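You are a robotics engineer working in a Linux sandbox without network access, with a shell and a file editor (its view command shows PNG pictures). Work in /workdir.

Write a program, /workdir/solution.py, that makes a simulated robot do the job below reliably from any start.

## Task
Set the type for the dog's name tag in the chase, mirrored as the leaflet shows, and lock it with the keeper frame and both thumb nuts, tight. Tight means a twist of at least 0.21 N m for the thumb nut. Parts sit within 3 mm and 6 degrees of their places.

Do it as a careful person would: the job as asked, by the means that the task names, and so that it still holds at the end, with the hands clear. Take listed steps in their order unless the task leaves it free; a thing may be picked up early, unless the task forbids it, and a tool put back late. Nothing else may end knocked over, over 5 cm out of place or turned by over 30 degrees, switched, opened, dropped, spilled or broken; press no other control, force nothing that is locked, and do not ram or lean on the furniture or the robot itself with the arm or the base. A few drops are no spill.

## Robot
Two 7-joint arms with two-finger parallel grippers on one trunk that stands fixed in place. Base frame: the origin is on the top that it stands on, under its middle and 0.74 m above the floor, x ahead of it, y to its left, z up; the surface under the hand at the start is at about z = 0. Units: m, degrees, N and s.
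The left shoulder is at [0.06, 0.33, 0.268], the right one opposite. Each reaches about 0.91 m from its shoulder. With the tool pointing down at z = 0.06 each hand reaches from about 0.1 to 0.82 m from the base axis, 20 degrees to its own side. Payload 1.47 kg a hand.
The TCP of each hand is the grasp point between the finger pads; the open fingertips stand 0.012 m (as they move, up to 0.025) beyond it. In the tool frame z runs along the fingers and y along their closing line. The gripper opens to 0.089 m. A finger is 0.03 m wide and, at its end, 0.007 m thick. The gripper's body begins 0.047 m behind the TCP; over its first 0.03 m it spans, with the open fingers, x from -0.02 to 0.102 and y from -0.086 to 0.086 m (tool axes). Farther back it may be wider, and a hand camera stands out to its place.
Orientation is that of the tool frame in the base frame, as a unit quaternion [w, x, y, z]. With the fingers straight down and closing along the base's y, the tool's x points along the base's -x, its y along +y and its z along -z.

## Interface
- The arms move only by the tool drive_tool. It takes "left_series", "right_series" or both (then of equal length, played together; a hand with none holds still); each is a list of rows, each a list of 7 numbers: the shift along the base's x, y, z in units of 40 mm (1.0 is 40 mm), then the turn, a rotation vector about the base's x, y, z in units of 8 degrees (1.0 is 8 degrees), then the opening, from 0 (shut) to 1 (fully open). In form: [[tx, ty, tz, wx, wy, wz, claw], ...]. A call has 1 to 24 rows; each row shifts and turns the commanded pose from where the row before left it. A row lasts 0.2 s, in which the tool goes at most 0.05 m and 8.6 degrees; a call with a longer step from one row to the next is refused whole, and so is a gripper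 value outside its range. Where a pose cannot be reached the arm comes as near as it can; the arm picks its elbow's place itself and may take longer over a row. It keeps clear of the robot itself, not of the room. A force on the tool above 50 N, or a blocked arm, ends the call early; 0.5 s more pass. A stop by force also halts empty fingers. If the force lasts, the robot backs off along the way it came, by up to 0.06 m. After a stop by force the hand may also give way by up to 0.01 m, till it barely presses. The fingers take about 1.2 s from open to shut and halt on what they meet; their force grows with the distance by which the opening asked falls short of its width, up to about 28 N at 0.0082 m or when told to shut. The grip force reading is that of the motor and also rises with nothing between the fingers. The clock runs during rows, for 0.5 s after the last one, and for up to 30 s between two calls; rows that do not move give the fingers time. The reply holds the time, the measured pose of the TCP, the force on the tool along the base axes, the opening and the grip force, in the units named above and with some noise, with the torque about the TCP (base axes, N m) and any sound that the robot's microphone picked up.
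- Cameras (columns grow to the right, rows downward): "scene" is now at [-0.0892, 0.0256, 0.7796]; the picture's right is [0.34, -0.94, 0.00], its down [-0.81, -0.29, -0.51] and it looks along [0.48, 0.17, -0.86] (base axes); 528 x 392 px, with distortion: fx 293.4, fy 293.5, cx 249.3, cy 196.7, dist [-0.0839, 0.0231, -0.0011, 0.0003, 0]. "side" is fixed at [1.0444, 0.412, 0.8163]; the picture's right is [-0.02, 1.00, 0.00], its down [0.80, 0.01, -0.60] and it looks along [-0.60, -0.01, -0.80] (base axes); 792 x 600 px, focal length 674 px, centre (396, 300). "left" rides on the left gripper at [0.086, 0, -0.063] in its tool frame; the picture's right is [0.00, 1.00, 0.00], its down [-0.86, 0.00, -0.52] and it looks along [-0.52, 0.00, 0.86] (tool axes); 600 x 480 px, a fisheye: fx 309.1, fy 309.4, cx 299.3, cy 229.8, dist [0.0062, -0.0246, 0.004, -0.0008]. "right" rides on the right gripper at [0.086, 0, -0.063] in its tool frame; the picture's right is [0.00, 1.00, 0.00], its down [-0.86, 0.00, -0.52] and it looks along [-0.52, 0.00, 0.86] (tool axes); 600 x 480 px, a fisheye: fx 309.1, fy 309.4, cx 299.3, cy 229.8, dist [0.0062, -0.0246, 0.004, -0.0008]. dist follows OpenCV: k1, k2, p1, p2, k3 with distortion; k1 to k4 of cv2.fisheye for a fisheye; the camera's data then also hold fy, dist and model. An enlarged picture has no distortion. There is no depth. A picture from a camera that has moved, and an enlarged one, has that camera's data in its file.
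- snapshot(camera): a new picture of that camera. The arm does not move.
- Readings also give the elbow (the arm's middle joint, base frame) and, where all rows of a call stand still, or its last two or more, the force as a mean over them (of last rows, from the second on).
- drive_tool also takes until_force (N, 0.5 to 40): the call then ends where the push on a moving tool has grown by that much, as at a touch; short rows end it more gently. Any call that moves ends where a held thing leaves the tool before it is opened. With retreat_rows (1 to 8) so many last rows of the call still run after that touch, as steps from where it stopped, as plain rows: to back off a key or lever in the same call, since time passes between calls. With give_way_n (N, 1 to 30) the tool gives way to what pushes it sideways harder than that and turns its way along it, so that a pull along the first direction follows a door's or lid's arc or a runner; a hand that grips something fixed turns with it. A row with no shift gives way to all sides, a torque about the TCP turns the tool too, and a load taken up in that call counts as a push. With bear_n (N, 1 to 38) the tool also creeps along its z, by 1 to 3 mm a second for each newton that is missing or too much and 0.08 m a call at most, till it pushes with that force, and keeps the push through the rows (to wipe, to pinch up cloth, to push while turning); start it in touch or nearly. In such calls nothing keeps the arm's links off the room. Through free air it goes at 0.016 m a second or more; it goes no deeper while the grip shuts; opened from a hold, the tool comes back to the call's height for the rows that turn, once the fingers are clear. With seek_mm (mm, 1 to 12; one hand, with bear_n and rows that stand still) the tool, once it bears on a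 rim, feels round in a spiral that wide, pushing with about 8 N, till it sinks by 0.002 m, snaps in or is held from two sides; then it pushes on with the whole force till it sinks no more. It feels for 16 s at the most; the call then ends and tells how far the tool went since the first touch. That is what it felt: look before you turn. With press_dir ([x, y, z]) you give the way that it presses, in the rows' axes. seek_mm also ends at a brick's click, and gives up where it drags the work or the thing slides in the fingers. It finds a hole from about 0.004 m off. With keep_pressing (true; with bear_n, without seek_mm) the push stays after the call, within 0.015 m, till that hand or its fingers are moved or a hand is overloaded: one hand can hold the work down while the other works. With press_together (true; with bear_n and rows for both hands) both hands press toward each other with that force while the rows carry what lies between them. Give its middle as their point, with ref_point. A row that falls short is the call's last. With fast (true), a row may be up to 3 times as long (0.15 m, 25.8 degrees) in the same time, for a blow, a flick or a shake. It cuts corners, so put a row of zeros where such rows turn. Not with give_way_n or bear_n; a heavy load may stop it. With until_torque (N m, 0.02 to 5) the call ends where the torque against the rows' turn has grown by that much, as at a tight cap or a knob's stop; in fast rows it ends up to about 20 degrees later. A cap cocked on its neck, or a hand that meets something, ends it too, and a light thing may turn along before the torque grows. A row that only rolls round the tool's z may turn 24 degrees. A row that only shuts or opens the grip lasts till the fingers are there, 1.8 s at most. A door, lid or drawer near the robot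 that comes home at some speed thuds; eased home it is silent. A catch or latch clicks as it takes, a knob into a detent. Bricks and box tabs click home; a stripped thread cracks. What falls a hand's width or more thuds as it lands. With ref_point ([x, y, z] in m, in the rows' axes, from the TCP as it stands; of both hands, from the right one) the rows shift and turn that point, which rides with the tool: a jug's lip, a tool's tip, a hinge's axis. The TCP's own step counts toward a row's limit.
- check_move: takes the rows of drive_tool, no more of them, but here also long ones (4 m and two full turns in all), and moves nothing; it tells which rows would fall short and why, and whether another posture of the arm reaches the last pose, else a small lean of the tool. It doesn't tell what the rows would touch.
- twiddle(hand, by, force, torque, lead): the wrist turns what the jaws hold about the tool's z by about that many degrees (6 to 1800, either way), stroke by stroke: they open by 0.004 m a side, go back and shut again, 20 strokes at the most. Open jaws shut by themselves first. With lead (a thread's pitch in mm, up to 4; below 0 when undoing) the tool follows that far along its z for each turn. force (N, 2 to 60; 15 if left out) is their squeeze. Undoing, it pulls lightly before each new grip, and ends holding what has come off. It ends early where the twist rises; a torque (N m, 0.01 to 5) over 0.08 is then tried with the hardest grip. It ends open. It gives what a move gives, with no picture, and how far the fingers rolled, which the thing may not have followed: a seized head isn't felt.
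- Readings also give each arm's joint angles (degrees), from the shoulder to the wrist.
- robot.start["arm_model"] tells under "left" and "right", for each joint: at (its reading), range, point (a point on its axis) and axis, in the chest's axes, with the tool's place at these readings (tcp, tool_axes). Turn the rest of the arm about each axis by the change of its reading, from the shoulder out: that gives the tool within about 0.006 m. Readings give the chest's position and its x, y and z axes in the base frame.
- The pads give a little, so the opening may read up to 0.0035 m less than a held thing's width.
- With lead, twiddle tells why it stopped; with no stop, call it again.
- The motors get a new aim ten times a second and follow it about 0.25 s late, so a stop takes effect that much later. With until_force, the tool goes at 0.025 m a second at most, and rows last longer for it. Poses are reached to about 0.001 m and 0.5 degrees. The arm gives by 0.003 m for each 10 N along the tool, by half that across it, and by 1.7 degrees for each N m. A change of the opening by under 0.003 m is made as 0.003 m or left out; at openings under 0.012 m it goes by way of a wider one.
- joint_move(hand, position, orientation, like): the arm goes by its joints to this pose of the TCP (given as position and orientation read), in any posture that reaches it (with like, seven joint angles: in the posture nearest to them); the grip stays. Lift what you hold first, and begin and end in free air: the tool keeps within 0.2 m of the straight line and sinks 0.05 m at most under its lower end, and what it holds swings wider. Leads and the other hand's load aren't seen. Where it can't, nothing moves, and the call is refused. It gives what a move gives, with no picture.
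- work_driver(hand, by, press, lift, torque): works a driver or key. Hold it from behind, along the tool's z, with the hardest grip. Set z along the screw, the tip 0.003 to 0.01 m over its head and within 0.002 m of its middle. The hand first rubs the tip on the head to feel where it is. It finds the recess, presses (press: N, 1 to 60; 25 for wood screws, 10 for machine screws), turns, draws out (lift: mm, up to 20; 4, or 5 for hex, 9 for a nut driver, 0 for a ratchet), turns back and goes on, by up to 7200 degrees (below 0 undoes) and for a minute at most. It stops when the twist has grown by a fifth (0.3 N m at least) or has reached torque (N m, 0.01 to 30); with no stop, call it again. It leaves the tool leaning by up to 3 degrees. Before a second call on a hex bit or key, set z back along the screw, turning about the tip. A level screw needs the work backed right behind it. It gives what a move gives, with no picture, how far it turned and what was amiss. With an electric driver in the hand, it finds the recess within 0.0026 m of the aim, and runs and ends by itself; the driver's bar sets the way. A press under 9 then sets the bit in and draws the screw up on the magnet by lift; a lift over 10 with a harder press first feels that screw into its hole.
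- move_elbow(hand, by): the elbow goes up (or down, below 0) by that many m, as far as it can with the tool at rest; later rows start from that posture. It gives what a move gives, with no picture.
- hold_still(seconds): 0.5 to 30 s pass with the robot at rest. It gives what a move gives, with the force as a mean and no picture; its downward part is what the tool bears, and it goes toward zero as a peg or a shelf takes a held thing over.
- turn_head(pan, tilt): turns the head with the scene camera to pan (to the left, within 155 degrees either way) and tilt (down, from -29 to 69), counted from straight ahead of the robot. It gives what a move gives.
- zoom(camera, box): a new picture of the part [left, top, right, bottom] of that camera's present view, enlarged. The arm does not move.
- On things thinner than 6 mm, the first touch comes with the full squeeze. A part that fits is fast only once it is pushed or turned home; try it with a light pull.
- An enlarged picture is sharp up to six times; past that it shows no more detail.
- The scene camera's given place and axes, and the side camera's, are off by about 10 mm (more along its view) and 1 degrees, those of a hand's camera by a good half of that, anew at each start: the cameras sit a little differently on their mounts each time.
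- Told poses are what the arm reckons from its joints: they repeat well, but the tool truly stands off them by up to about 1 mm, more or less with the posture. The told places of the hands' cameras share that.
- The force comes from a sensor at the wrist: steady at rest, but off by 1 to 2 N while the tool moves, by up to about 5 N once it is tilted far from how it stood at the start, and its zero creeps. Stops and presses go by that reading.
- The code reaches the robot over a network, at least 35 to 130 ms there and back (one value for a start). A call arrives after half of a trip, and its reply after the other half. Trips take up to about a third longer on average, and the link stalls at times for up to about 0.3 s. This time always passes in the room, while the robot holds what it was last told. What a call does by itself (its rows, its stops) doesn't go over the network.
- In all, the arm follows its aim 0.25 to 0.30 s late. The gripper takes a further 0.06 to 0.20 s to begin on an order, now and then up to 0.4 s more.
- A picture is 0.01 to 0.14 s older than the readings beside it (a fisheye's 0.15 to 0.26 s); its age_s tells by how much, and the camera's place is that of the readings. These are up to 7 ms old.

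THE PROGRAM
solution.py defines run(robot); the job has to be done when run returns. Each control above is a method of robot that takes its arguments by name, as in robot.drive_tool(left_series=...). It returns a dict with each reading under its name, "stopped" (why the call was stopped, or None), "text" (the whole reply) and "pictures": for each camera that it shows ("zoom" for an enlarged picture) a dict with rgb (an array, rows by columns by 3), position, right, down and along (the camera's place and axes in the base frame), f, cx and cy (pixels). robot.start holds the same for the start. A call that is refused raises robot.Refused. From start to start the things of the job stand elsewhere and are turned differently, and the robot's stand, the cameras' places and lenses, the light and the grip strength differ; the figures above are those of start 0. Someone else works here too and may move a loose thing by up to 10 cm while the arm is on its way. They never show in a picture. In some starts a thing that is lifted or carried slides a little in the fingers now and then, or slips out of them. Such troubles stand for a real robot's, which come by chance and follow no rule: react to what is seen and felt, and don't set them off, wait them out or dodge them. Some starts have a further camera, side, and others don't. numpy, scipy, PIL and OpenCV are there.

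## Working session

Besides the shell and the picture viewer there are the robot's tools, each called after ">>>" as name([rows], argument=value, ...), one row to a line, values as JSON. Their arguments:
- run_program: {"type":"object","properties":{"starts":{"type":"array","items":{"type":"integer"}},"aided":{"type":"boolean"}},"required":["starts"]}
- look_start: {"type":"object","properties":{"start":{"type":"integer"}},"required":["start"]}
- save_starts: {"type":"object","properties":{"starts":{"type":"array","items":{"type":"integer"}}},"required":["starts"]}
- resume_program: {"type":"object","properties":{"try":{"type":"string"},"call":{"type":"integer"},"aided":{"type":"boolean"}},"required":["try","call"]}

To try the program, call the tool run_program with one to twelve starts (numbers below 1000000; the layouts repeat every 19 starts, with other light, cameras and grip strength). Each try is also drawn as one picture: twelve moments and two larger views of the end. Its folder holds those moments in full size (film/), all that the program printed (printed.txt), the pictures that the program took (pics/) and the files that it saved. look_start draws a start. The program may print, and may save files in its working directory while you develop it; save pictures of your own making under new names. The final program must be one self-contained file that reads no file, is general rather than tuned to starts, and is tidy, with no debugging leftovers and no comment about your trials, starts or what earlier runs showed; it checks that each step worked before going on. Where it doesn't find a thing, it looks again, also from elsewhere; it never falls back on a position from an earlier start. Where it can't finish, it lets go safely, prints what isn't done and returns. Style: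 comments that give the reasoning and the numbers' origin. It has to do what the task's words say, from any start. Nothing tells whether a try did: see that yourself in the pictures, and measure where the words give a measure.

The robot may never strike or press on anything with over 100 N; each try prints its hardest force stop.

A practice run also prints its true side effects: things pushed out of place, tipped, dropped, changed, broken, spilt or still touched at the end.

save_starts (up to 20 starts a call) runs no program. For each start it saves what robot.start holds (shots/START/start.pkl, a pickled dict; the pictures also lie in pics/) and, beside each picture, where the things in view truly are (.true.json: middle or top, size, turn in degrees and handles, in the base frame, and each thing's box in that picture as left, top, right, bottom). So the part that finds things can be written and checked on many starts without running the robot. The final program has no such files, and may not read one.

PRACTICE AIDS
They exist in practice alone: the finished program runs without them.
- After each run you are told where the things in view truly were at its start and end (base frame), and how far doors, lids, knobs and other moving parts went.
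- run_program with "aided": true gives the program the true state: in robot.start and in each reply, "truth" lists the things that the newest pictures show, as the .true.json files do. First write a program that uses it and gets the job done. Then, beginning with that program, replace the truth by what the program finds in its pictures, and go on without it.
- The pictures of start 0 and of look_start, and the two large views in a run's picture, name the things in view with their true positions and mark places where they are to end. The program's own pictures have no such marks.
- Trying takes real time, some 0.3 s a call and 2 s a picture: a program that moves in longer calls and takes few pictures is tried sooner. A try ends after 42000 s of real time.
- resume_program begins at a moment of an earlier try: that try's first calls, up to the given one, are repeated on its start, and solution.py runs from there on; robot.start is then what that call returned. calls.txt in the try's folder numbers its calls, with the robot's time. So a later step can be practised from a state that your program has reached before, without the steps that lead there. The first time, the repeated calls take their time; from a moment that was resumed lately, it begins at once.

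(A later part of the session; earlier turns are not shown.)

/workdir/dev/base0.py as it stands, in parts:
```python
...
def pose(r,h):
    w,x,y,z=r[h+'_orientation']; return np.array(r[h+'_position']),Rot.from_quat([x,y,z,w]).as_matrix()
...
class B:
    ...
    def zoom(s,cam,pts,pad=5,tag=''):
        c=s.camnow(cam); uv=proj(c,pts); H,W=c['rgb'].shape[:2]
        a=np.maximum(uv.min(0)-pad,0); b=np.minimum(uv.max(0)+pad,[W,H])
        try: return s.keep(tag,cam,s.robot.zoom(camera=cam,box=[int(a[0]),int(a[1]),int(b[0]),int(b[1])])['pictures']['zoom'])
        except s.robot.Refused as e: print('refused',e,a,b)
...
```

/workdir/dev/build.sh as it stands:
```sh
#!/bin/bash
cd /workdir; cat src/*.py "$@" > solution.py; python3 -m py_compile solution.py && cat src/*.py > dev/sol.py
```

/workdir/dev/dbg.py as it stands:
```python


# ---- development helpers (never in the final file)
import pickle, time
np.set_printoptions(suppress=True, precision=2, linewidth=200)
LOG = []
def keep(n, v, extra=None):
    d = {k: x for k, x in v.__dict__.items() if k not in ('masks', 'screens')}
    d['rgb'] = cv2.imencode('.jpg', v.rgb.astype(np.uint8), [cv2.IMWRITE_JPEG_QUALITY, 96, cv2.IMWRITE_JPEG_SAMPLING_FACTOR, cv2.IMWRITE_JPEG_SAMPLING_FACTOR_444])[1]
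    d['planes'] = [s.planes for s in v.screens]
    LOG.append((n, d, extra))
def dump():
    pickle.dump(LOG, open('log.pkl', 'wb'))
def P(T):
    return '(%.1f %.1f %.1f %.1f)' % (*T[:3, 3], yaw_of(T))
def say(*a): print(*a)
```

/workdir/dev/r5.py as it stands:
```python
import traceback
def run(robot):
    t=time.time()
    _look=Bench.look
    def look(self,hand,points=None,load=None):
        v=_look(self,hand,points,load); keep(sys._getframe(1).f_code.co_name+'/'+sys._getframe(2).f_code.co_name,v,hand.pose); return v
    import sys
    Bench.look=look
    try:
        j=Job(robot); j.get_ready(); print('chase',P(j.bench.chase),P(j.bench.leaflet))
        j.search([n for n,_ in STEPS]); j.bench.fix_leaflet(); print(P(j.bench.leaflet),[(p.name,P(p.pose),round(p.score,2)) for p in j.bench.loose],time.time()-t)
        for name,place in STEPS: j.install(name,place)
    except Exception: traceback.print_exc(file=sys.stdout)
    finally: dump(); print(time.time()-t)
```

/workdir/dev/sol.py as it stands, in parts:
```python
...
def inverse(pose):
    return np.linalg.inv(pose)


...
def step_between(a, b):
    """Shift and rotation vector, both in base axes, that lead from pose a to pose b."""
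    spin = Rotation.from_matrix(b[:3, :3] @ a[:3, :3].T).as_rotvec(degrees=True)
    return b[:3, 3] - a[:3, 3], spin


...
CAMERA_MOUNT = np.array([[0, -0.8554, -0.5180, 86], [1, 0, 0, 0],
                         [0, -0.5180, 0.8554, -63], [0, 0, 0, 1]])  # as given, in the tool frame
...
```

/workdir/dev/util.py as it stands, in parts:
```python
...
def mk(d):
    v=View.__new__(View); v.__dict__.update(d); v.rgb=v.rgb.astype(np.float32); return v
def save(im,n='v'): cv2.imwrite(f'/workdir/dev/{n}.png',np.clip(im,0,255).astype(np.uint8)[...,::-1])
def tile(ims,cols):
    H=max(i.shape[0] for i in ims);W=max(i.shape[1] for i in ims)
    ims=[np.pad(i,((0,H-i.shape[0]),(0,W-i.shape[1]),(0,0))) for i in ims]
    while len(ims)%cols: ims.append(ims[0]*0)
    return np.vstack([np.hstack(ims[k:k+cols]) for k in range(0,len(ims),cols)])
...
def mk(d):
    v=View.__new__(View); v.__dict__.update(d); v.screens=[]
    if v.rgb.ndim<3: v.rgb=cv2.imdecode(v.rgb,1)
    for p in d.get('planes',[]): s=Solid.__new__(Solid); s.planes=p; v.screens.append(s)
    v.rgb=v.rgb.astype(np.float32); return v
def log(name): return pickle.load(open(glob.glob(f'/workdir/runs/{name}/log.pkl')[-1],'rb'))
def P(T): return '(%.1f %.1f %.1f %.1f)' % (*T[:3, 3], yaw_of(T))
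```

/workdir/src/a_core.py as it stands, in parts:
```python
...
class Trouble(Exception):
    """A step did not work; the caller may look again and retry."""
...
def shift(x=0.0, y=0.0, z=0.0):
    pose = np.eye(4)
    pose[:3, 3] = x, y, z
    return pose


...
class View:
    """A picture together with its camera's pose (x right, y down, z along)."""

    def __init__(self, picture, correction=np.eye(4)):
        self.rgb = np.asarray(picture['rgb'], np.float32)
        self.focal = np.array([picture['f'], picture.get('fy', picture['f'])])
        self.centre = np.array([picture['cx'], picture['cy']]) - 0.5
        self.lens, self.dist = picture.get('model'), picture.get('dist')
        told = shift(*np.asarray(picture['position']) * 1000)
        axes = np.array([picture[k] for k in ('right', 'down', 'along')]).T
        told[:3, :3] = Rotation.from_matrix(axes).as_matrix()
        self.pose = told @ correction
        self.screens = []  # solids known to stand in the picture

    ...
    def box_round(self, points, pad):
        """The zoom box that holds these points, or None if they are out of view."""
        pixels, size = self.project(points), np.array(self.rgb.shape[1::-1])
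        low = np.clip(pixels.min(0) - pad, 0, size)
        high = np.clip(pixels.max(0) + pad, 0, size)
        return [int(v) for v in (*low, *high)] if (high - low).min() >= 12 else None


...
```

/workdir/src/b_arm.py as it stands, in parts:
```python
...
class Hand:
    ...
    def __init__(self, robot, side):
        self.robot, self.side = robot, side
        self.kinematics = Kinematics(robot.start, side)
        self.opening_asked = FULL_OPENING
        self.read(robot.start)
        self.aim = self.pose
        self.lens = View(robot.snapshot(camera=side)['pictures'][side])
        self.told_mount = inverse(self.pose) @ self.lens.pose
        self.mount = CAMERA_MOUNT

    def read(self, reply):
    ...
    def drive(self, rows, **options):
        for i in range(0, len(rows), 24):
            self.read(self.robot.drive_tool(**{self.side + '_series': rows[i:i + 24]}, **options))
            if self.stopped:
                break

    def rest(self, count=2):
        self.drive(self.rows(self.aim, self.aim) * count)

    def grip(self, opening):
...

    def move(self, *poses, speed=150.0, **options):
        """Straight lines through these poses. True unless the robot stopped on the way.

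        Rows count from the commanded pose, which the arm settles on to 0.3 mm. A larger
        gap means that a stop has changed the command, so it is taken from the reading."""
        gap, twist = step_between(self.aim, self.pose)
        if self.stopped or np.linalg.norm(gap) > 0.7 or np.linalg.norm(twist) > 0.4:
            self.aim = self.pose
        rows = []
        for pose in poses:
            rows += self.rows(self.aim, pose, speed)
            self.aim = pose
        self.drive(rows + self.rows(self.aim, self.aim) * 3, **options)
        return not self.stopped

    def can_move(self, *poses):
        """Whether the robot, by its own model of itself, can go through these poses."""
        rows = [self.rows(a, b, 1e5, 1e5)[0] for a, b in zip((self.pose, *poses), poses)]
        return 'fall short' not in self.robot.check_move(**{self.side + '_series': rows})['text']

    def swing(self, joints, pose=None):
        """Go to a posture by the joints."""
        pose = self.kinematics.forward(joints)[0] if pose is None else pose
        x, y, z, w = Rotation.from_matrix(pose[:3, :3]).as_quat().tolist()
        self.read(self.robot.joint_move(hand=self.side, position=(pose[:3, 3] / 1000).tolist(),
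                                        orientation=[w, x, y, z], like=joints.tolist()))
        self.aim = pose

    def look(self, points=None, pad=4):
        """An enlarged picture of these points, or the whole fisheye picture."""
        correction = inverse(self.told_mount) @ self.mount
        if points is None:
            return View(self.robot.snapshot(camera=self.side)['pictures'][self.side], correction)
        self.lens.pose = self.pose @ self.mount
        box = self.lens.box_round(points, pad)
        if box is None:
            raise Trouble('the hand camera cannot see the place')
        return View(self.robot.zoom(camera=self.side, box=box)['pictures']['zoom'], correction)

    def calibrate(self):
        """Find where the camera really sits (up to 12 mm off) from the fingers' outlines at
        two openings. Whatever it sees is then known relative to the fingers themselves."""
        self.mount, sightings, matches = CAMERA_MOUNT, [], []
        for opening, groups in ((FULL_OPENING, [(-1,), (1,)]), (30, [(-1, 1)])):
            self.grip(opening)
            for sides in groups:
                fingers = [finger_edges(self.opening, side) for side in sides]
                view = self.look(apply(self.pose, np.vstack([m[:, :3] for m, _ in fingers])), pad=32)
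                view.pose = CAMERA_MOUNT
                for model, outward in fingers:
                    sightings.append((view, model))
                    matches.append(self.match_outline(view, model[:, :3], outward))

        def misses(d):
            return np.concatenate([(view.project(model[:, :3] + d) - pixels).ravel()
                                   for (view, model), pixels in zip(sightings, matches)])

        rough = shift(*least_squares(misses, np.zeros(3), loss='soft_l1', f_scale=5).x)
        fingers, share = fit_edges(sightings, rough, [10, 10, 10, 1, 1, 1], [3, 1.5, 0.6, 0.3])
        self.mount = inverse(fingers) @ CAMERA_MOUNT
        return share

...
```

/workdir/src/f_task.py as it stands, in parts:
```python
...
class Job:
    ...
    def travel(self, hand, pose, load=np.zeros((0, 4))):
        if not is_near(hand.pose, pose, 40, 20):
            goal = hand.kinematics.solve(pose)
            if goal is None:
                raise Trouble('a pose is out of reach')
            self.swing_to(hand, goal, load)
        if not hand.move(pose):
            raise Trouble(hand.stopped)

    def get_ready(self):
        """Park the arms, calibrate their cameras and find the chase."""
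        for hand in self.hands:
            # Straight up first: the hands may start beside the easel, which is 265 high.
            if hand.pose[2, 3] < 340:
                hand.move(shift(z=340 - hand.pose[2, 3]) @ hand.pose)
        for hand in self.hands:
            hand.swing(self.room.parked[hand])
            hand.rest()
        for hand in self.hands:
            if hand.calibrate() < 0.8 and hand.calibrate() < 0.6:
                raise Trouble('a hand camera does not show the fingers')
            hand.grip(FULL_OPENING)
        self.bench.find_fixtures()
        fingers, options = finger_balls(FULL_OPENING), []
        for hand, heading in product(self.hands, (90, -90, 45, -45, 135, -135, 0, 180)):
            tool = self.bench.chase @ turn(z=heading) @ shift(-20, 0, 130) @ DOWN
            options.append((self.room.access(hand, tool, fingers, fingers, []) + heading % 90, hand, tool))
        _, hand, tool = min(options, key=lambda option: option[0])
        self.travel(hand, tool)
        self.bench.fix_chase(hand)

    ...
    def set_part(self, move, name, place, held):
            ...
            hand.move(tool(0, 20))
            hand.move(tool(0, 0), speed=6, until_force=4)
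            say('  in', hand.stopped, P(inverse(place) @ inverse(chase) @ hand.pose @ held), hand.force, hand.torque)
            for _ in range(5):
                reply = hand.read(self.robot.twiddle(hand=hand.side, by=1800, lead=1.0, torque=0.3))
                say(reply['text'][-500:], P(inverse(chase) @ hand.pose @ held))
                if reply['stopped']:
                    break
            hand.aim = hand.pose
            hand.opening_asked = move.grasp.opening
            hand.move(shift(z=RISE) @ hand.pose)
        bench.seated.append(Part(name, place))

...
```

```bash
cd /workdir && ls runs/ runs/014_start3 && cat runs/014_start3/printed.txt && tail -30 runs/014_start3/calls.txt | cut -c1-220
```

```text
runs/:
002_start1
003_start1
005_start1
006_start1
006_start14
006_start2
006_start6
007_start4
008_start4
009_start4
010_start0
010_start1
010_start14
010_start2
010_start5
011_start14
012_start14
013_start14
014_start3

runs/014_start3:
calls.txt
film
film.png
log.pkl
pics
printed.txt
solution.py
chase (360.0 246.9 23.2 -134.9) (567.4 91.5 0.0 -135.0)
(567.4 91.5 0.0 -135.0) [('keeper', '(279.3 77.2 12.0 33.5)', 1.0), ('P', '(427.2 192.6 0.0 138.0)', 0.99), ('nut', '(66.0 -45.3 0.0 0.0)', 0.99), ('bone', '(554.1 326.3 0.0 12.0)', 0.98), ('T', '(639.4 397.1 0.0 -132.0)', 0.97), ('paw', '(446.4 101.4 0.0 -126.0)', 0.97), ('M', '(503.9 528.8 0.0 108.0)', 0.97), ('A', '(339.5 353.7 0.0 -108.0)', 0.96), ('nut', '(326.0 -88.0 0.0 0.0)', 0.96), ('L', '(732.1 354.5 0.0 36.0)', 0.95), ('E', '(479.5 454.2 0.0 138.0)', 0.95)] 87.07641887664795
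bone left (0, 0.0, 0.0) 21 True
  at grasp (557.6 323.2 0.0 9.4) (558.9 323.5 1.6 9.3) 1.0
  gripped 22.0 (0.3 -0.8 -0.3 -0.1) 1.0 [-0.04  0.31 -0.08]
  hold 22.0 (1.1 0.8 0.0 0.1) 0.96 [-0.09  0.32 -1.93]
Traceback (most recent call last):
  File "solution.py", line 1473, in run
    for name,place in STEPS: j.install(name,place)
                             ~~~~~~~~~^^^^^^^^^^^^
  File "solution.py", line 1440, in install
    return self.set_part(move, name, place, held)
           ~~~~~~~~~~~~~^^^^^^^^^^^^^^^^^^^^^^^^^
  File "solution.py", line 1389, in set_part
    chase = measure()
  File "solution.py", line 1382, in measure
    self.check_hold(hand, name, held)
    ~~~~~~~~~~~~~~~^^^^^^^^^^^^^^^^^^
  File "solution.py", line 1357, in check_hold
    raise Trouble(f'the {name} slid in the fingers')
<run_path>.Trouble: the bone slid in the fingers
124.29563903808594
47 47.9 s zoom
48 48.3 s zoom
49 48.9 s zoom
50 49.1 s zoom
51 49.6 s zoom
52 49.9 s zoom
53 50.6 s zoom
54 51.1 s zoom
55 51.7 s zoom
56 52.2 s zoom
57 52.4 s zoom
58 52.7 s zoom
59 53.0 s zoom
60 55.4 s drive_tool
61 58.0 s joint_move
62 59.5 s drive_tool
63 59.6 s snapshot
64 60.1 s zoom
65 60.3 s check_move
66 61.6 s drive_tool
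67 63.1 s drive_tool
68 66.9 s drive_tool
69 67.0 s zoom
70 68.5 s drive_tool
71 70.4 s drive_tool
72 70.5 s zoom
73 72.8 s drive_tool
74 76.4 s joint_move
75 77.9 s drive_tool
76 78.0 s zoom
```

```bash
cd /workdir/dev && cat > t.py <<'E'
from util import *
L=log('014_start3')
ims=[]
for n,d,T in L:
    v=mk(d); print(n,v.rgb.shape,P(T),v.focal)
    ims.append(cv2.resize(v.rgb,(500,int(500*v.rgb.shape[0]/v.rgb.shape[1]))))
save(tile(ims,3))
E
python3 t.py
```

```text
measure_chase/fix_chase (480, 600, 3) (339.3 275.4 152.0 -44.8) [309.1 309.4]
look_round/line_up (480, 600, 3) (554.0 326.2 100.6 11.7) [309.1 309.4]
look_round/line_up (600, 600, 3) (554.0 326.2 100.6 11.7) [1926.8 1926.8]
close_look/pick (600, 600, 3) (557.3 322.8 38.5 9.4) [1250.4 1250.4]
close_look/pick (600, 600, 3) (558.4 323.9 40.5 9.4) [1242.3 1242.3]
close_look/check_hold (600, 600, 3) (397.0 283.6 113.8 -134.6) [1252.8 1252.8]
```

View /workdir/dev/v.png

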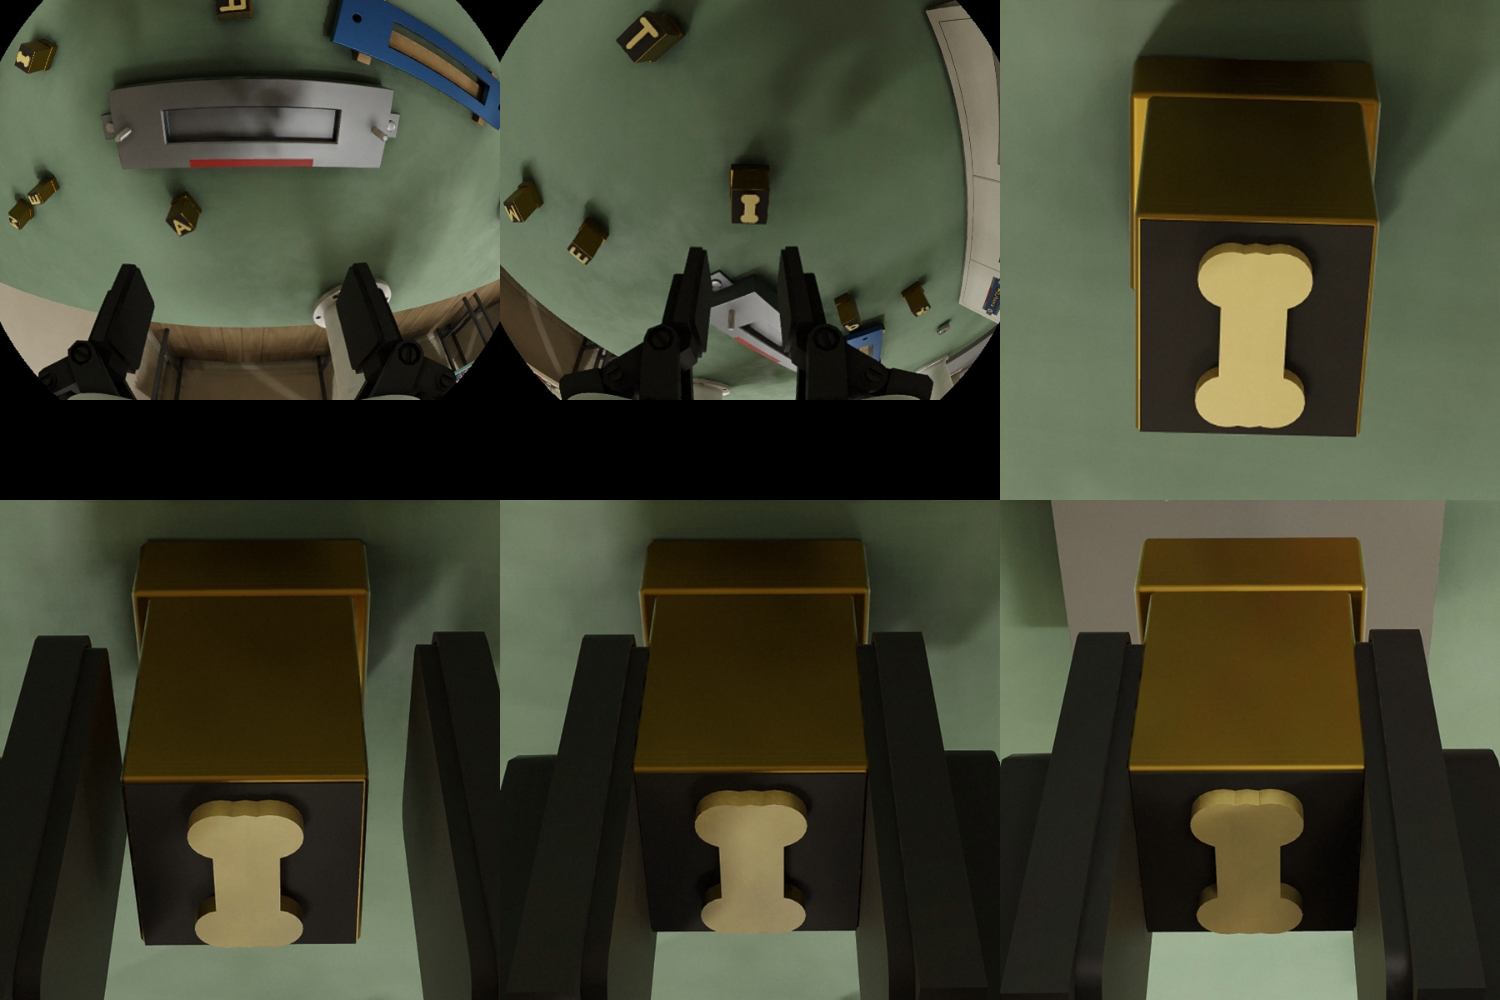

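```bash
cd /workdir/dev && cat > t.py <<'E'
from util import *
L=log('014_start3')
np.set_printoptions(precision=3)
for n,d,T in L:
    v=mk(d); M=inverse(T)@v.pose
    print(n,P(T),M[:3,3],step_between(CAMERA_MOUNT,M)[1], v.centre)
E
python3 t.py; cat ../runs/014_start3/pics/$(ls ../runs/014_start3/pics | grep json | tail -1)
```

```text
measure_chase/fix_chase (339.3 275.4 152.0 -44.8) [ 91.219   3.361 -58.398] [-0.361 -0.318  0.365] [298.8 229.3]
look_round/line_up (554.0 326.2 100.6 11.7) [ 90.704   3.262 -58.322] [-0.298 -0.195  0.302] [298.8 229.3]
look_round/line_up (554.0 326.2 100.6 11.7) [ 90.704   3.262 -58.322] [-0.298 -0.195  0.302] [298.  275.6]
close_look/pick (557.3 322.8 38.5 9.4) [ 90.42    3.121 -58.225] [-0.273 -0.191  0.366] [ 340.1 -115.2]
close_look/pick (558.4 323.9 40.5 9.4) [ 90.513   3.117 -58.616] [-0.366 -0.195  0.365] [ 330.7 -110. ]
close_look/check_hold (397.0 283.6 113.8 -134.6) [ 91.648   2.103 -58.625] [-0.469 -0.18   0.311] [ 326.4 -115.4]
{"position": [0.3359, 0.2217, 0.1769], "right": [-0.7116, 0.7025, -0.0062], "down": [0.5979, 0.6103, 0.5197], "along": [0.3689, 0.3661, -0.8544], "f": 1252.8, "cx": 326.9, "cy": -114.9, "age_s": 0.192}
```

```bash
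cd /workdir && python3 - <<'E'
import re
p='src/b_arm.py'; s=open(p).read()
s=s.replace('''        self.read(robot.start)
        self.aim = self.pose
        self.lens = View(robot.snapshot(camera=side)['pictures'][side])
        self.told_mount = inverse(self.pose) @ self.lens.pose
        self.mount = CAMERA_MOUNT
''','''        self.read(robot.start)
        self.lens = View(robot.snapshot(camera=side)['pictures'][side])
        self.mount = CAMERA_MOUNT
''')
s=s.replace('''        self.drive(self.rows(self.aim, self.aim) * count)
''','''        self.drive(self.rows(self.pose, self.pose) * count)
''')
a=s.index('    def move(self, *poses'); b=s.index('    def can_move')
s=s[:a]+'''    def move(self, *poses, speed=150.0, **options):
        """Straight lines through these poses. True unless the robot stopped on the way.
        Three still rows let the arm, which lags by 0.3 s, settle before it is read."""
        rows = [row for a, b in zip((self.pose, *poses), poses) for row in self.rows(a, b, speed)]
        self.drive(rows + self.rows(self.pose, self.pose) * 3, **options)
        return not self.stopped

'''+s[b:]
s=s.replace('''                                        orientation=[w, x, y, z], like=joints.tolist()))
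        self.aim = pose
''','''                                        orientation=[w, x, y, z], like=joints.tolist()))
''')
a=s.index('    def look(self, points=None'); b=s.index('    def calibrate')
s=s[:a]+'''    def look(self, points=None, pad=4):
        """An enlarged picture of these points, or the whole fisheye picture. The camera's
        told place wanders by 1 mm against the tool's, so it is taken from the tool's."""
        if points is None:
            view = View(self.read(self.robot.snapshot(camera=self.side))['pictures'][self.side])
        else:
            self.lens.pose = self.pose @ self.mount
            box = self.lens.box_round(points, pad)
            if box is None:
                raise Trouble('the hand camera cannot see the place')
            view = View(self.read(self.robot.zoom(camera=self.side, box=box))['pictures']['zoom'])
        view.pose = self.pose @ self.mount
        return view

'''+s[b:]
open(p,'w').write(s)
p='src/a_core.py'; s=open(p).read()
s=s.replace("def __init__(self, picture, correction=np.eye(4)):","def __init__(self, picture):")
s=s.replace('''        told = shift(*np.asarray(picture['position']) * 1000)
        axes = np.array([picture[k] for k in ('right', 'down', 'along')]).T
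        told[:3, :3] = Rotation.from_matrix(axes).as_matrix()
        self.pose = told @ correction
''','''        self.pose = shift(*np.asarray(picture['position']) * 1000)
        axes = np.array([picture[k] for k in ('right', 'down', 'along')]).T
        self.pose[:3, :3] = Rotation.from_matrix(axes).as_matrix()
''')
open(p,'w').write(s)
p='src/f_task.py'; s=open(p).read()
s=s.replace("            hand.aim = hand.pose\n","")
s=s.replace("            raise Trouble(f'the {name} slid in the fingers')","            say('  SLID?')")
s=s.replace("        if not hand.move(pose):\n            raise","        hand.rest()\n        if not hand.move(pose):\n            raise")
open(p,'w').write(s)
E
grep -n "aim" src/b_arm.py src/f_task.py; dev/build.sh dev/dbg.py dev/r5.py
```

```text
(no output)
```

>>> run_program(starts=[3])

```text
start 3: the program ran to its end; ended at 15 s after 10 calls; force stops 0; side effects: none; picture: runs/015_start3/film.png
truly, at the start (base frame, m): paw block middle [0.453, 0.1, 0.018], turned -123.0 degrees; letter m block middle [0.511, 0.527, 0.018], turned 106.0 degrees; letter a block middle [0.346, 0.352, 0.018], turned -105.0 degrees; letter p block middle [0.434, 0.191, 0.018], turned 139.0 degrees; letter l block middle [0.74, 0.354, 0.018], turned 35.0 degrees; letter e block middle [0.486, 0.453, 0.018], turned 141.0 degrees; bone block middle [0.561, 0.325, 0.018], turned 9.0 degrees; keeper frame middle [0.286, 0.075, 0.016], turned -147.0 degrees; thumb nut middle [0.334, -0.09, 0.007], turned 101.0 degrees; thumb nut middle [0.074, -0.046, 0.007], turned -141.0 degrees; leaflet middle [0.629, 0.022, 0.133], turned -136.0 degrees; frame rest middle [0.286, 0.075, 0.006], turned -147.0 degrees; letter t block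 middle [0.646, 0.396, 0.018], turned -133.0 degrees
truly, at the end (base frame, m): paw block middle [0.453, 0.1, 0.018], turned -123.0 degrees; letter m block middle [0.511, 0.527, 0.018], turned 106.0 degrees; letter a block middle [0.346, 0.352, 0.018], turned -105.0 degrees; letter p block middle [0.434, 0.191, 0.018], turned 139.0 degrees; letter l block middle [0.74, 0.354, 0.018], turned 35.0 degrees; letter e block middle [0.486, 0.453, 0.018], turned 141.0 degrees; bone block middle [0.561, 0.325, 0.018], turned 9.0 degrees; keeper frame middle [0.286, 0.075, 0.016], turned -147.0 degrees; thumb nut middle [0.334, -0.09, 0.007], turned 101.0 degrees; thumb nut middle [0.074, -0.046, 0.007], turned -141.0 degrees
Traceback (most recent call last):
  File "solution.py", line 1462, in run
    j=Job(robot); j.get_ready(); print('chase',P(j.bench.chase),P(j.bench.leaflet))
                  ~~~~~~~~~~~^^
  File "solution.py", line 1243, in get_ready
    if hand.calibrate() < 0.8 and hand.calibrate() < 0.6:
       ~~~~~~~~~~~~~~^^
  File "solution.py", line 390, in calibrate
    view = self.look(apply(self.pose, np.vstack([m[:, :3] for m, _ in fingers])), pad=32)
  File "solution.py", line 378, in look
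    view = View(self.read(self.robot.zoom(camera=self.side, box=box))['pictures']['zoom'])
                ~~~~~~~~~^^^^^^^^^^^^^^^^^^^^^^^^^^^^^^^^^^^^^^^^^^^^
  File "solution.py", line 319, in read
    w, x, y, z = reply[self.side + '_orientation']
                 ~~~~~^^^^^^^^^^^^^^^^^^^^^^^^^^^^
KeyError: 'left_orientation'
18.19821286201477
```

```bash
cd /workdir && python3 - <<'E'
p='src/b_arm.py'; s=open(p).read()
s=s.replace("View(self.read(self.robot.snapshot(camera=self.side))['pictures']","View(self.robot.snapshot(camera=self.side)['pictures']")
s=s.replace("View(self.read(self.robot.zoom(camera=self.side, box=box))['pictures']","View(self.robot.zoom(camera=self.side, box=box)['pictures']")
open(p,'w').write(s)
E
dev/build.sh dev/dbg.py dev/r5.py
```

```text
(no output)
```

>>> run_program(starts=[3])

```text
start 3: the program ran to its end; ended at 575 s after 468 calls; force stops 0; side effects: none; picture: runs/016_start3/film.png
truly, at the start (base frame, m): paw block middle [0.453, 0.1, 0.018], turned -123.0 degrees; letter m block middle [0.511, 0.527, 0.018], turned 106.0 degrees; letter a block middle [0.346, 0.352, 0.018], turned -105.0 degrees; letter p block middle [0.434, 0.191, 0.018], turned 139.0 degrees; letter l block middle [0.74, 0.354, 0.018], turned 35.0 degrees; letter e block middle [0.486, 0.453, 0.018], turned 141.0 degrees; bone block middle [0.561, 0.325, 0.018], turned 9.0 degrees; keeper frame middle [0.286, 0.075, 0.016], turned -147.0 degrees; thumb nut middle [0.334, -0.09, 0.007], turned 101.0 degrees; thumb nut middle [0.074, -0.046, 0.007], turned -141.0 degrees; leaflet middle [0.629, 0.022, 0.133], turned -136.0 degrees; frame rest middle [0.286, 0.075, 0.006], turned -147.0 degrees; letter t block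 middle [0.646, 0.396, 0.018], turned -133.0 degrees
truly, at the end (base frame, m): paw block middle [0.322, 0.206, 0.03], turned -135.0 degrees; letter m block middle [0.338, 0.222, 0.03], turned -135.0 degrees; letter a block middle [0.352, 0.236, 0.03], turned -135.0 degrees; letter p block middle [0.365, 0.249, 0.03], turned -135.0 degrees; letter l block middle [0.376, 0.26, 0.03], turned -135.0 degrees; letter e block middle [0.386, 0.271, 0.03], turned -135.0 degrees; bone block middle [0.401, 0.285, 0.03], turned -135.0 degrees; keeper frame middle [0.362, 0.246, 0.026], turned 45.0 degrees; thumb nut middle [0.436, 0.293, 0.037], turned 137.0 degrees; thumb nut middle [0.074, -0.046, 0.007], turned -141.0 degrees; frame rest middle [0.286, 0.075, 0.006], turned -147.0 degrees
force on the tool changed by as much as was asked; the commanded pose now lies on the row's line, as far along as the tool got (283.3 324.5 -0.2 -135.1)
keeper right (0, 0.0, 0.0) 25 True
  at grasp (268.3 309.9 0.1 -135.4) (268.0 310.0 0.3 -135.5) 0.91
  gripped 50.0 (0.5 -0.1 -0.1 -0.2) 0.78 [ 0.65 -0.18  0.45]
  hold 50.0 (-0.1 0.0 0.0 0.0) 0.75 [ 0.61 -0.19 -1.6 ]
  chase (363.3 247.2 22.4 -135.1) (array([ 2.42,  0.17, -0.49]), array([ 0.6 , -0.69, -0.23]))
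  hold 50.0 (-0.2 -0.0 0.0 0.0) 0.83 [ 0.68  0.06 -1.63]
  chase (363.3 247.1 22.2 -135.0) (array([ 0.01, -0.14, -0.2 ]), array([0.02, 0.44, 0.11]))
  in None (-0.6 -0.4 -0.3 0.1) [0.8  0.03 1.58] [-0.26  0.36  0.03]
nut left (0, 0.0, 0.0) 32 True
  at grasp (335.9 -90.9 0.0 160.0) (334.9 -90.7 1.0 160.0) 0.85
  gripped 27.900000000000002 (0.5 0.0 0.1 -0.1) 0.85 [-0.28 -0.46 -0.43]
  hold 27.900000000000002 (0.0 0.0 0.0 0.0) 0.91 [-0.19 -0.09 -1.09]
  chase (360.6 245.0 23.4 -134.8) (array([-0.27, -2.01,  0.52]), array([-0.17,  0.55,  0.15]))
  hold 27.900000000000002 (0.0 0.1 0.0 0.0) 0.89 [-0.09 -0.18 -1.2 ]
  chase (361.4 245.9 24.6 -135.0) (array([0.83, 0.89, 1.13]), array([ 0.29, -0.28, -0.19]))
  in stopped in row 10 (left hand): the force on the tool changed by as much as was asked; the commanded pose now lies on the row's line, as far along as the tool got (-0.3 -0.0 11.0 -0.1) [ 0.1 -0.7 -0.6] [0.02 0.06 0.  ]

right_orientation: [0.001, 0.985, 0.174, 0.001]
right_ft_force: [0.5, 0.1, 0.3]
right_mean force: [0.5, 0.11, 0.32]
right_torque: [-0.03, 0.1, 0.03]
right_grip_width: 0.0616
right_grip_force: 0.1
right_joint angles: [19.6, -13.4, 0.4, 63.0, -0.1, 130.4, -0.1]
right_elbow: [0.0441, -0.3351, 0.5648]
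chest position: [0.0001, -0.0002, 0.268]
chest axes: [[1.0, 0.0, 0.0], [0.0, 1.0, 0.0], [0.0, 0.0, 1.0]]
head pan, tilt: [35.0, 68.8]
fingers rolled: 160.0
strokes: 2
stopped: the grip shut on nothing (-97.2 2.2 19.1 159.7)
Traceback (most recent call last):
  File "solution.py", line 1464, in run
    for name,place in STEPS: j.install(name,place)
                             ~~~~~~~~~^^^^^^^^^^^^
  File "solution.py", line 1427, in install
    move, view = self.line_up(part, place)
                 ~~~~~~~~~~~~^^^^^^^^^^^^^
  File "solution.py", line 1295, in line_up
    move = self.planner.plan(part, place)
  File "solution.py", line 1189, in plan
    raise Trouble(f'no hand can take the {part.name} where it is')
<run_path>.Trouble: no hand can take the nut where it is
1007.7547233104706
```

```bash
cd /workdir && cut -c1-200 runs/016_start3/printed.txt | sed 's/stopped in row.*as far along as the tool got/STOP/' | grep -v '^right_\|^chest\|^head'
```

```text
chase (360.9 247.0 22.9 -134.9) (568.3 91.6 0.0 -135.0)
(568.3 91.6 0.0 -135.0) [('keeper', '(280.7 77.0 12.0 33.2)', 1.0), ('bone', '(555.3 325.9 0.0 12.0)', 0.98), ('nut', '(67.3 -46.0 0.0 0.0)', 0.98), ('nut', '(327.3 -89.3 0.0 0.0)', 0.97), ('P', '(428
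bone left (0, 0.0, 0.0) 21 True
  at grasp (558.5 324.3 0.0 9.4) (559.2 324.4 1.0 9.4) 1.0
  gripped 22.0 (-0.6 0.2 -0.5 0.1) 1.0 [-0.04  0.15 -0.21]
  hold 22.0 (-0.0 0.0 0.0 -0.0) 0.96 [ 0.13 -0.01 -1.74]
  chase (363.4 246.4 22.2 -134.9) (array([ 2.54, -0.59, -0.73]), array([ 1.91,  1.02, -0.02]))
  hold 22.0 (-0.0 0.0 0.0 0.0) 0.96 [ 0.05  0.11 -1.83]
  chase (363.3 246.3 22.2 -134.9) (array([-0.16, -0.13, -0.04]), array([-0.61, -0.92, -0.01]))
  in None (-0.1 0.1 0.2 0.2) [-1.51  0.43  2.33]
  slid [-1.53  2.71  2.69]
  set (0.2 -0.2 0.0 -0.0) 1.0
E left (0, 0, 9.350000000000001) 30 True
  at grasp (488.6 450.7 0.0 141.2) (487.7 451.3 1.1 141.1) 0.94
  gripped 22.0 (-0.2 0.1 0.5 0.2) 1.0 [-0.12  0.09 -0.14]
  hold 22.0 (-0.0 0.0 0.0 -0.0) 1.0 [ 0.01  0.03 -1.12]
  chase (363.4 246.8 22.3 -135.0) (array([ 2.54, -0.19, -0.63]), array([ 0.94, -0.38, -0.04]))
  hold 22.0 (-0.0 0.0 0.0 0.0) 0.99 [-0.23 -0.14 -1.45]
  chase (363.3 246.9 22.2 -134.8) (array([-0.1 ,  0.03, -0.15]), array([-1.38, -1.14,  0.1 ]))
  in STOP (-0.0 -0.3 0.9 0.5) [-0.3 -0.1  0.
  slid [-0.17 -0.24  0.05]
  set (-0.5 0.4 -0.0 -0.9) 1.0
L left (0, 0, 10.100000000000001) 30 True
  at grasp (737.2 351.2 0.0 35.3) (737.8 351.7 1.0 35.2) 1.0
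  gripped 22.0 (0.7 0.1 -0.3 -0.1) 1.0 [-0.45 -0.1  -0.6 ]
  hold 22.0 (-0.0 0.0 0.0 -0.1) 1.0 [-0.63 -0.07 -1.32]
  chase (363.4 246.7 22.7 -134.9) (array([ 2.52, -0.28, -0.27]), array([ 0.88, -0.4 , -0.02]))
  hold 22.0 (-0.0 0.0 -0.0 -0.1) 1.0 [-0.66 -0.26 -1.61]
  chase (363.3 246.9 22.5 -134.9) (array([-0.14,  0.19, -0.15]), array([-0.73, -0.43,  0.02]))
  in None (0.5 0.4 0.1 0.2) [-1.7   0.34  2.46]
  slid [-1.47 -0.72  2.27]
  set (0.3 -0.0 -0.0 0.2) 1.0
P left (0, 0, 8.600000000000001) 35 True
  at grasp (436.3 188.8 0.0 139.9) (436.1 189.0 0.4 139.9) 0.99
  gripped 22.0 (-0.1 0.3 -0.6 0.5) 0.98 [-0.15 -0.4  -0.08]
  hold 22.0 (0.0 0.0 0.0 0.0) 0.96 [-0.3  -0.21 -1.59]
  chase (363.4 246.9 22.5 -134.9) (array([ 2.51, -0.17, -0.42]), array([ 0.76, -0.09,  0.01]))
  hold 22.0 (0.0 0.0 0.0 -0.0) 0.94 [-0.32 -0.02 -1.43]
  chase (363.6 246.3 23.1 -134.9) (array([ 0.25, -0.59,  0.58]), array([ 0.1 , -0.18,  0.02]))
  in STOP (0.4 -0.2 -0.6 0.0) [-2.18  0.5  
  slid [-1.06 -0.09 -1.26]
  set (1.1 -0.5 0.0 0.0) 1.0
A left (0, 0, 7.600000000000001) 29 True
  at grasp (347.4 353.9 0.0 -105.1) (347.0 352.7 1.5 -105.2) 0.98
  gripped 22.0 (0.8 0.1 0.4 0.2) 0.96 [-0.49 -0.35 -0.25]
  hold 22.0 (0.0 0.0 0.0 -0.0) 0.96 [-0.42 -0.27 -1.9 ]
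  chase (363.1 246.9 22.6 -134.9) (array([ 2.22, -0.15, -0.31]), array([1.15, 0.2 , 0.04]))
  hold 22.0 (0.1 0.0 -0.0 -0.1) 0.96 [-0.17 -0.49 -1.47]
  chase (363.2 246.4 23.2 -134.9) (array([ 0.05, -0.44,  0.55]), array([-0.04, -0.11,  0.01]))
  in STOP (0.3 0.1 0.8 0.1) [-0.6 -0.5 -0.2]
  slid [-0.6  -0.47 -0.45]
  set (-0.9 -0.1 -0.0 0.4) 1.0
M left (0, 0, 6.600000000000001) 29 True
  at grasp (511.8 523.6 0.0 106.4) (511.5 524.6 1.2 106.3) 1.0
  gripped 22.0 (0.6 -0.0 -0.1 -0.0) 1.0 [-0.09 -0.65 -0.49]
  hold 22.0 (-0.1 -0.0 0.0 0.0) 1.0 [-0.26 -0.55 -1.56]
  chase (363.1 246.5 23.1 -134.8) (array([ 2.23, -0.48,  0.19]), array([1.38, 0.11, 0.08]))
  hold 22.0 (-0.1 -0.0 0.0 0.1) 1.0 [-0.09 -0.68 -1.7 ]
  chase (362.9 246.3 23.4 -134.8) (array([-0.24, -0.2 ,  0.28]), array([-0.24, -0.06, -0.01]))
  in STOP (0.6 0.5 0.1 0.2) [-2.73  1.04  5
  slid [ 0.22 -0.81 -1.65]
  set (0.1 -0.6 0.0 0.5) 1.0
paw left (0, 0, 6.100000000000001) 34 True
  at grasp (454.9 101.9 0.0 -123.2) (454.0 100.8 1.6 -123.2) 1.0
  gripped 22.0 (0.5 0.2 0.6 -0.2) 1.0 [-0.29 -0.47 -0.18]
  hold 22.0 (0.1 0.0 0.0 -0.0) 1.0 [-0.28 -0.36 -1.87]
  chase (363.0 246.9 23.7 -134.8) (array([ 2.12, -0.11,  0.74]), array([ 1.34, -0.62,  0.13]))
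  hold 22.0 (0.1 0.0 0.0 0.0) 0.96 [-0.32 -0.24 -1.83]
  chase (362.5 246.6 23.7 -134.6) (array([-0.53, -0.34,  0.05]), array([-0.06,  0.81,  0.17]))
  in STOP (0.3 0.4 0.6 0.2) [-0.6  0.2  0. 
  slid [-0.41  0.07 -0.29]
  set (-0.7 0.1 0.0 0.7) 1.0
keeper left (0, 0, -25) 8 False
  at grasp (268.9 64.6 10.2 33.0) (269.1 64.5 11.6 33.0) 0.71
  gripped 50.0 (-3.7 0.1 -0.1 0.2) 0.6 [-0.41  0.2   0.05]
  hold 50.0 (0.6 0.4 0.0 -0.1) 0.62 [-0.22 -0.13 -2.34]
  SLID?
  down STOP (283.3 324.5 -0.2 -135.1)
keeper right (0, 0.0, 0.0) 25 True
  at grasp (268.3 309.9 0.1 -135.4) (268.0 310.0 0.3 -135.5) 0.91
  gripped 50.0 (0.5 -0.1 -0.1 -0.2) 0.78 [ 0.65 -0.18  0.45]
  hold 50.0 (-0.1 0.0 0.0 0.0) 0.75 [ 0.61 -0.19 -1.6 ]
  chase (363.3 247.2 22.4 -135.1) (array([ 2.42,  0.17, -0.49]), array([ 0.6 , -0.69, -0.23]))
  hold 50.0 (-0.2 -0.0 0.0 0.0) 0.83 [ 0.68  0.06 -1.63]
  chase (363.3 247.1 22.2 -135.0) (array([ 0.01, -0.14, -0.2 ]), array([0.02, 0.44, 0.11]))
  in None (-0.6 -0.4 -0.3 0.1) [0.8  0.03 1.58] [-0.26  0.36  0.03]
nut left (0, 0.0, 0.0) 32 True
  at grasp (335.9 -90.9 0.0 160.0) (334.9 -90.7 1.0 160.0) 0.85
  gripped 27.900000000000002 (0.5 0.0 0.1 -0.1) 0.85 [-0.28 -0.46 -0.43]
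  hold 27.900000000000002 (0.0 0.0 0.0 0.0) 0.91 [-0.19 -0.09 -1.09]
  chase (360.6 245.0 23.4 -134.8) (array([-0.27, -2.01,  0.52]), array([-0.17,  0.55,  0.15]))
  hold 27.900000000000002 (0.0 0.1 0.0 0.0) 0.89 [-0.09 -0.18 -1.2 ]
  chase (361.4 245.9 24.6 -135.0) (array([0.83, 0.89, 1.13]), array([ 0.29, -0.28, -0.19]))
  in STOP (-0.3 -0.0 11.0 -0.1) [ 0.1 -0.7 

fingers rolled: 160.0
strokes: 2
stopped: the grip shut on nothing (-97.2 2.2 19.1 159.7)
Traceback (most recent call last):
  File "solution.py", line 1464, in run
    for name,place in STEPS: j.install(name,place)
                             ~~~~~~~~~^^^^^^^^^^^^
  File "solution.py", line 1427, in install
    move, view = self.line_up(part, place)
                 ~~~~~~~~~~~~^^^^^^^^^^^^^
  File "solution.py", line 1295, in line_up
    move = self.planner.plan(part, place)
  File "solution.py", line 1189, in plan
    raise Trouble(f'no hand can take the {part.name} where it is')
<run_path>.Trouble: no hand can take the nut where it is
1007.7547233104706
```

View /workdir/runs/016_start3/film.png

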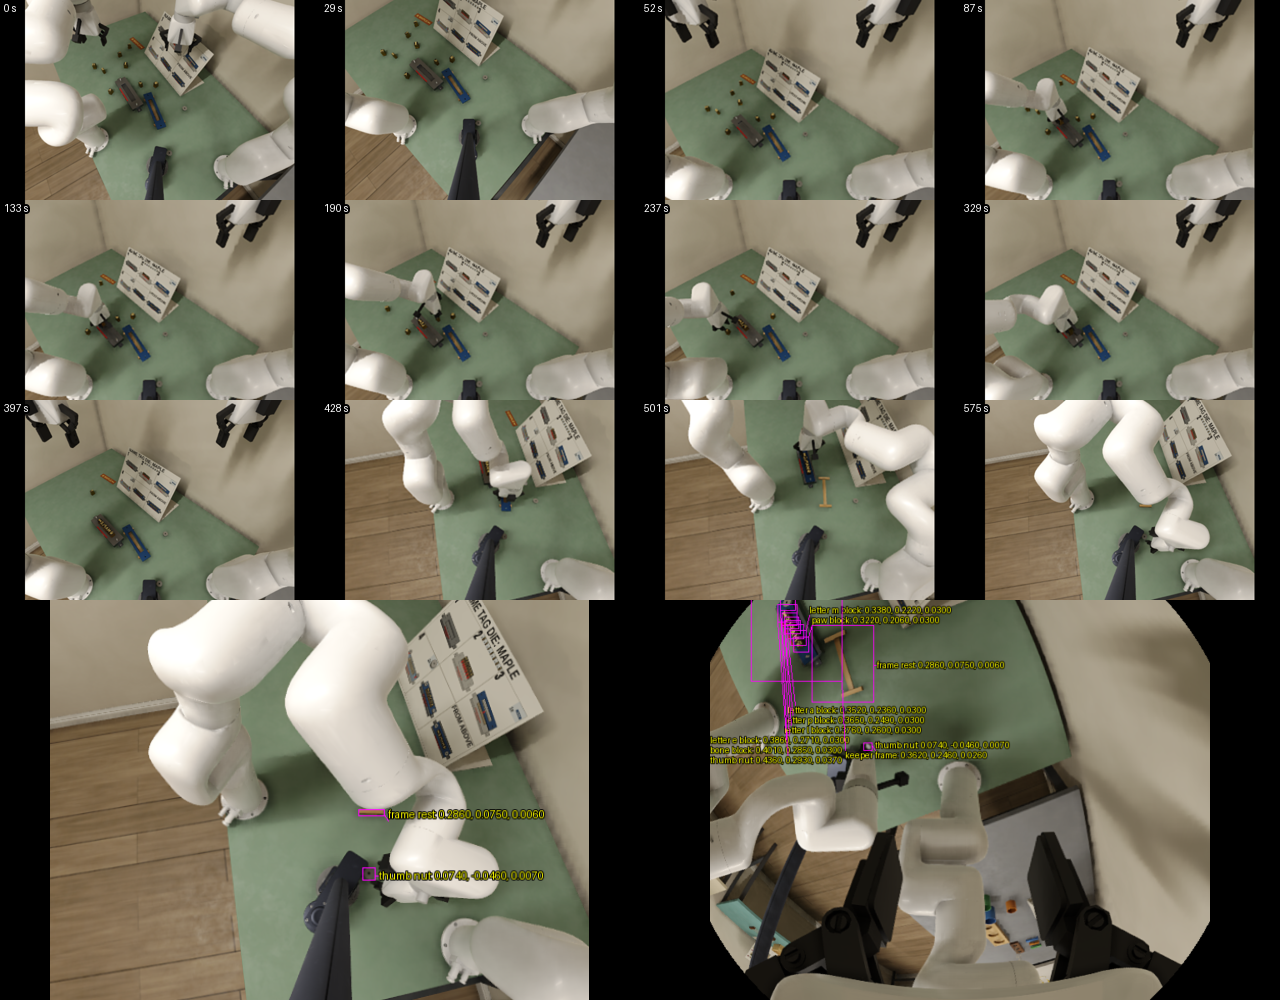

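```bash
cd /workdir/dev && cat > t.py <<'E'
from util import *
L=log('016_start3')
ims=[]
for i,(n,d,T) in enumerate(L):
    if i>=len(L)-24: print(i,n,P(T))
for i in (-13,-12,-8,-7,-6,-5,-4,-2,-1):
    v=mk(L[i][1])
    ims.append(cv2.resize(v.rgb,(600,int(600*v.rgb.shape[0]/v.rgb.shape[1])))[:520])
save(tile(ims,3))
E
python3 t.py; tail -62 ../runs/016_start3/calls.txt | cut -c1-60 | paste - - -
```

```text
61 close_look/check_hold (316.3 199.9 64.5 -134.7)
62 measure_chase/measure (316.3 199.9 64.5 -134.7)
63 close_look/set_part (319.1 201.7 113.1 -134.7)
64 look_round/line_up (250.8 48.0 166.9 33.4)
65 close_look/pick (247.5 51.0 34.4 33.0)
66 close_look/pick (248.8 51.1 36.4 33.0)
67 close_look/check_hold (298.6 340.1 86.7 -134.8)
68 look_round/line_up (283.4 324.6 154.5 -135.0)
69 close_look/pick (268.2 309.9 24.8 -135.7)
70 close_look/pick (268.2 310.2 25.0 -135.2)
71 close_look/check_hold (393.1 215.5 110.1 -134.7)
72 measure_chase/measure (393.1 215.5 110.1 -134.7)
73 close_look/check_hold (394.5 215.7 79.5 -134.7)
74 measure_chase/measure (394.5 215.7 79.5 -134.7)
75 look_round/line_up (327.0 -88.9 90.6 160.1)
76 look_round/line_up (327.0 -88.9 90.6 160.1)
77 close_look/pick (335.2 -91.7 28.5 159.6)
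78 close_look/pick (335.6 -90.4 29.7 160.1)
79 close_look/check_hold (431.3 317.4 120.8 4.9)
80 measure_chase/measure (431.3 317.4 120.8 4.9)
81 close_look/check_hold (430.4 316.3 79.4 5.0)
82 measure_chase/measure (430.4 316.3 79.4 5.0)
83 look_round/line_up (72.1 -67.8 93.4 -80.0)
84 look_round/line_up (72.1 -67.8 93.4 -80.0)
407 449.9 s drive_tool	408 451.7 s drive_tool	409 455.2 s joint_move
410 458.2 s joint_move	411 462.9 s joint_move	412 463.9 s drive_tool
413 465.4 s drive_tool	414 465.6 s snapshot	415 466.2 s check_move
416 467.4 s drive_tool	417 468.9 s drive_tool	418 475.4 s drive_tool
419 475.5 s snapshot	420 477.1 s drive_tool	421 478.9 s drive_tool
422 479.1 s snapshot	423 482.2 s drive_tool	424 483.4 s joint_move
425 484.5 s drive_tool	426 486.0 s drive_tool	427 486.1 s snapshot
428 486.3 s snapshot	429 488.1 s drive_tool	430 488.2 s snapshot
431 488.4 s snapshot	432 490.9 s drive_tool	433 495.6 s drive_tool
434 497.3 s drive_tool	435 499.4 s drive_tool	436 501.5 s drive_tool
437 505.5 s joint_move	438 509.2 s joint_move	439 510.3 s drive_tool
440 511.8 s drive_tool	441 511.9 s snapshot	442 512.4 s zoom
443 513.1 s check_move	444 514.4 s drive_tool	445 515.9 s drive_tool
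446 519.7 s drive_tool	447 519.8 s zoom	448 521.3 s drive_tool
449 523.2 s drive_tool	450 523.3 s zoom	451 525.7 s drive_tool
452 529.5 s joint_move	453 530.6 s drive_tool	454 532.1 s drive_tool
455 532.2 s zoom	456 532.4 s snapshot	457 534.1 s drive_tool
458 534.2 s zoom	459 534.4 s snapshot	460 535.9 s drive_tool
461 538.6 s drive_tool	462 560.0 s twiddle	463 561.8 s drive_tool
464 572.0 s joint_move	465 573.0 s drive_tool	466 574.5 s drive_tool
467 574.8 s snapshot	468 575.2 s zoom	
```

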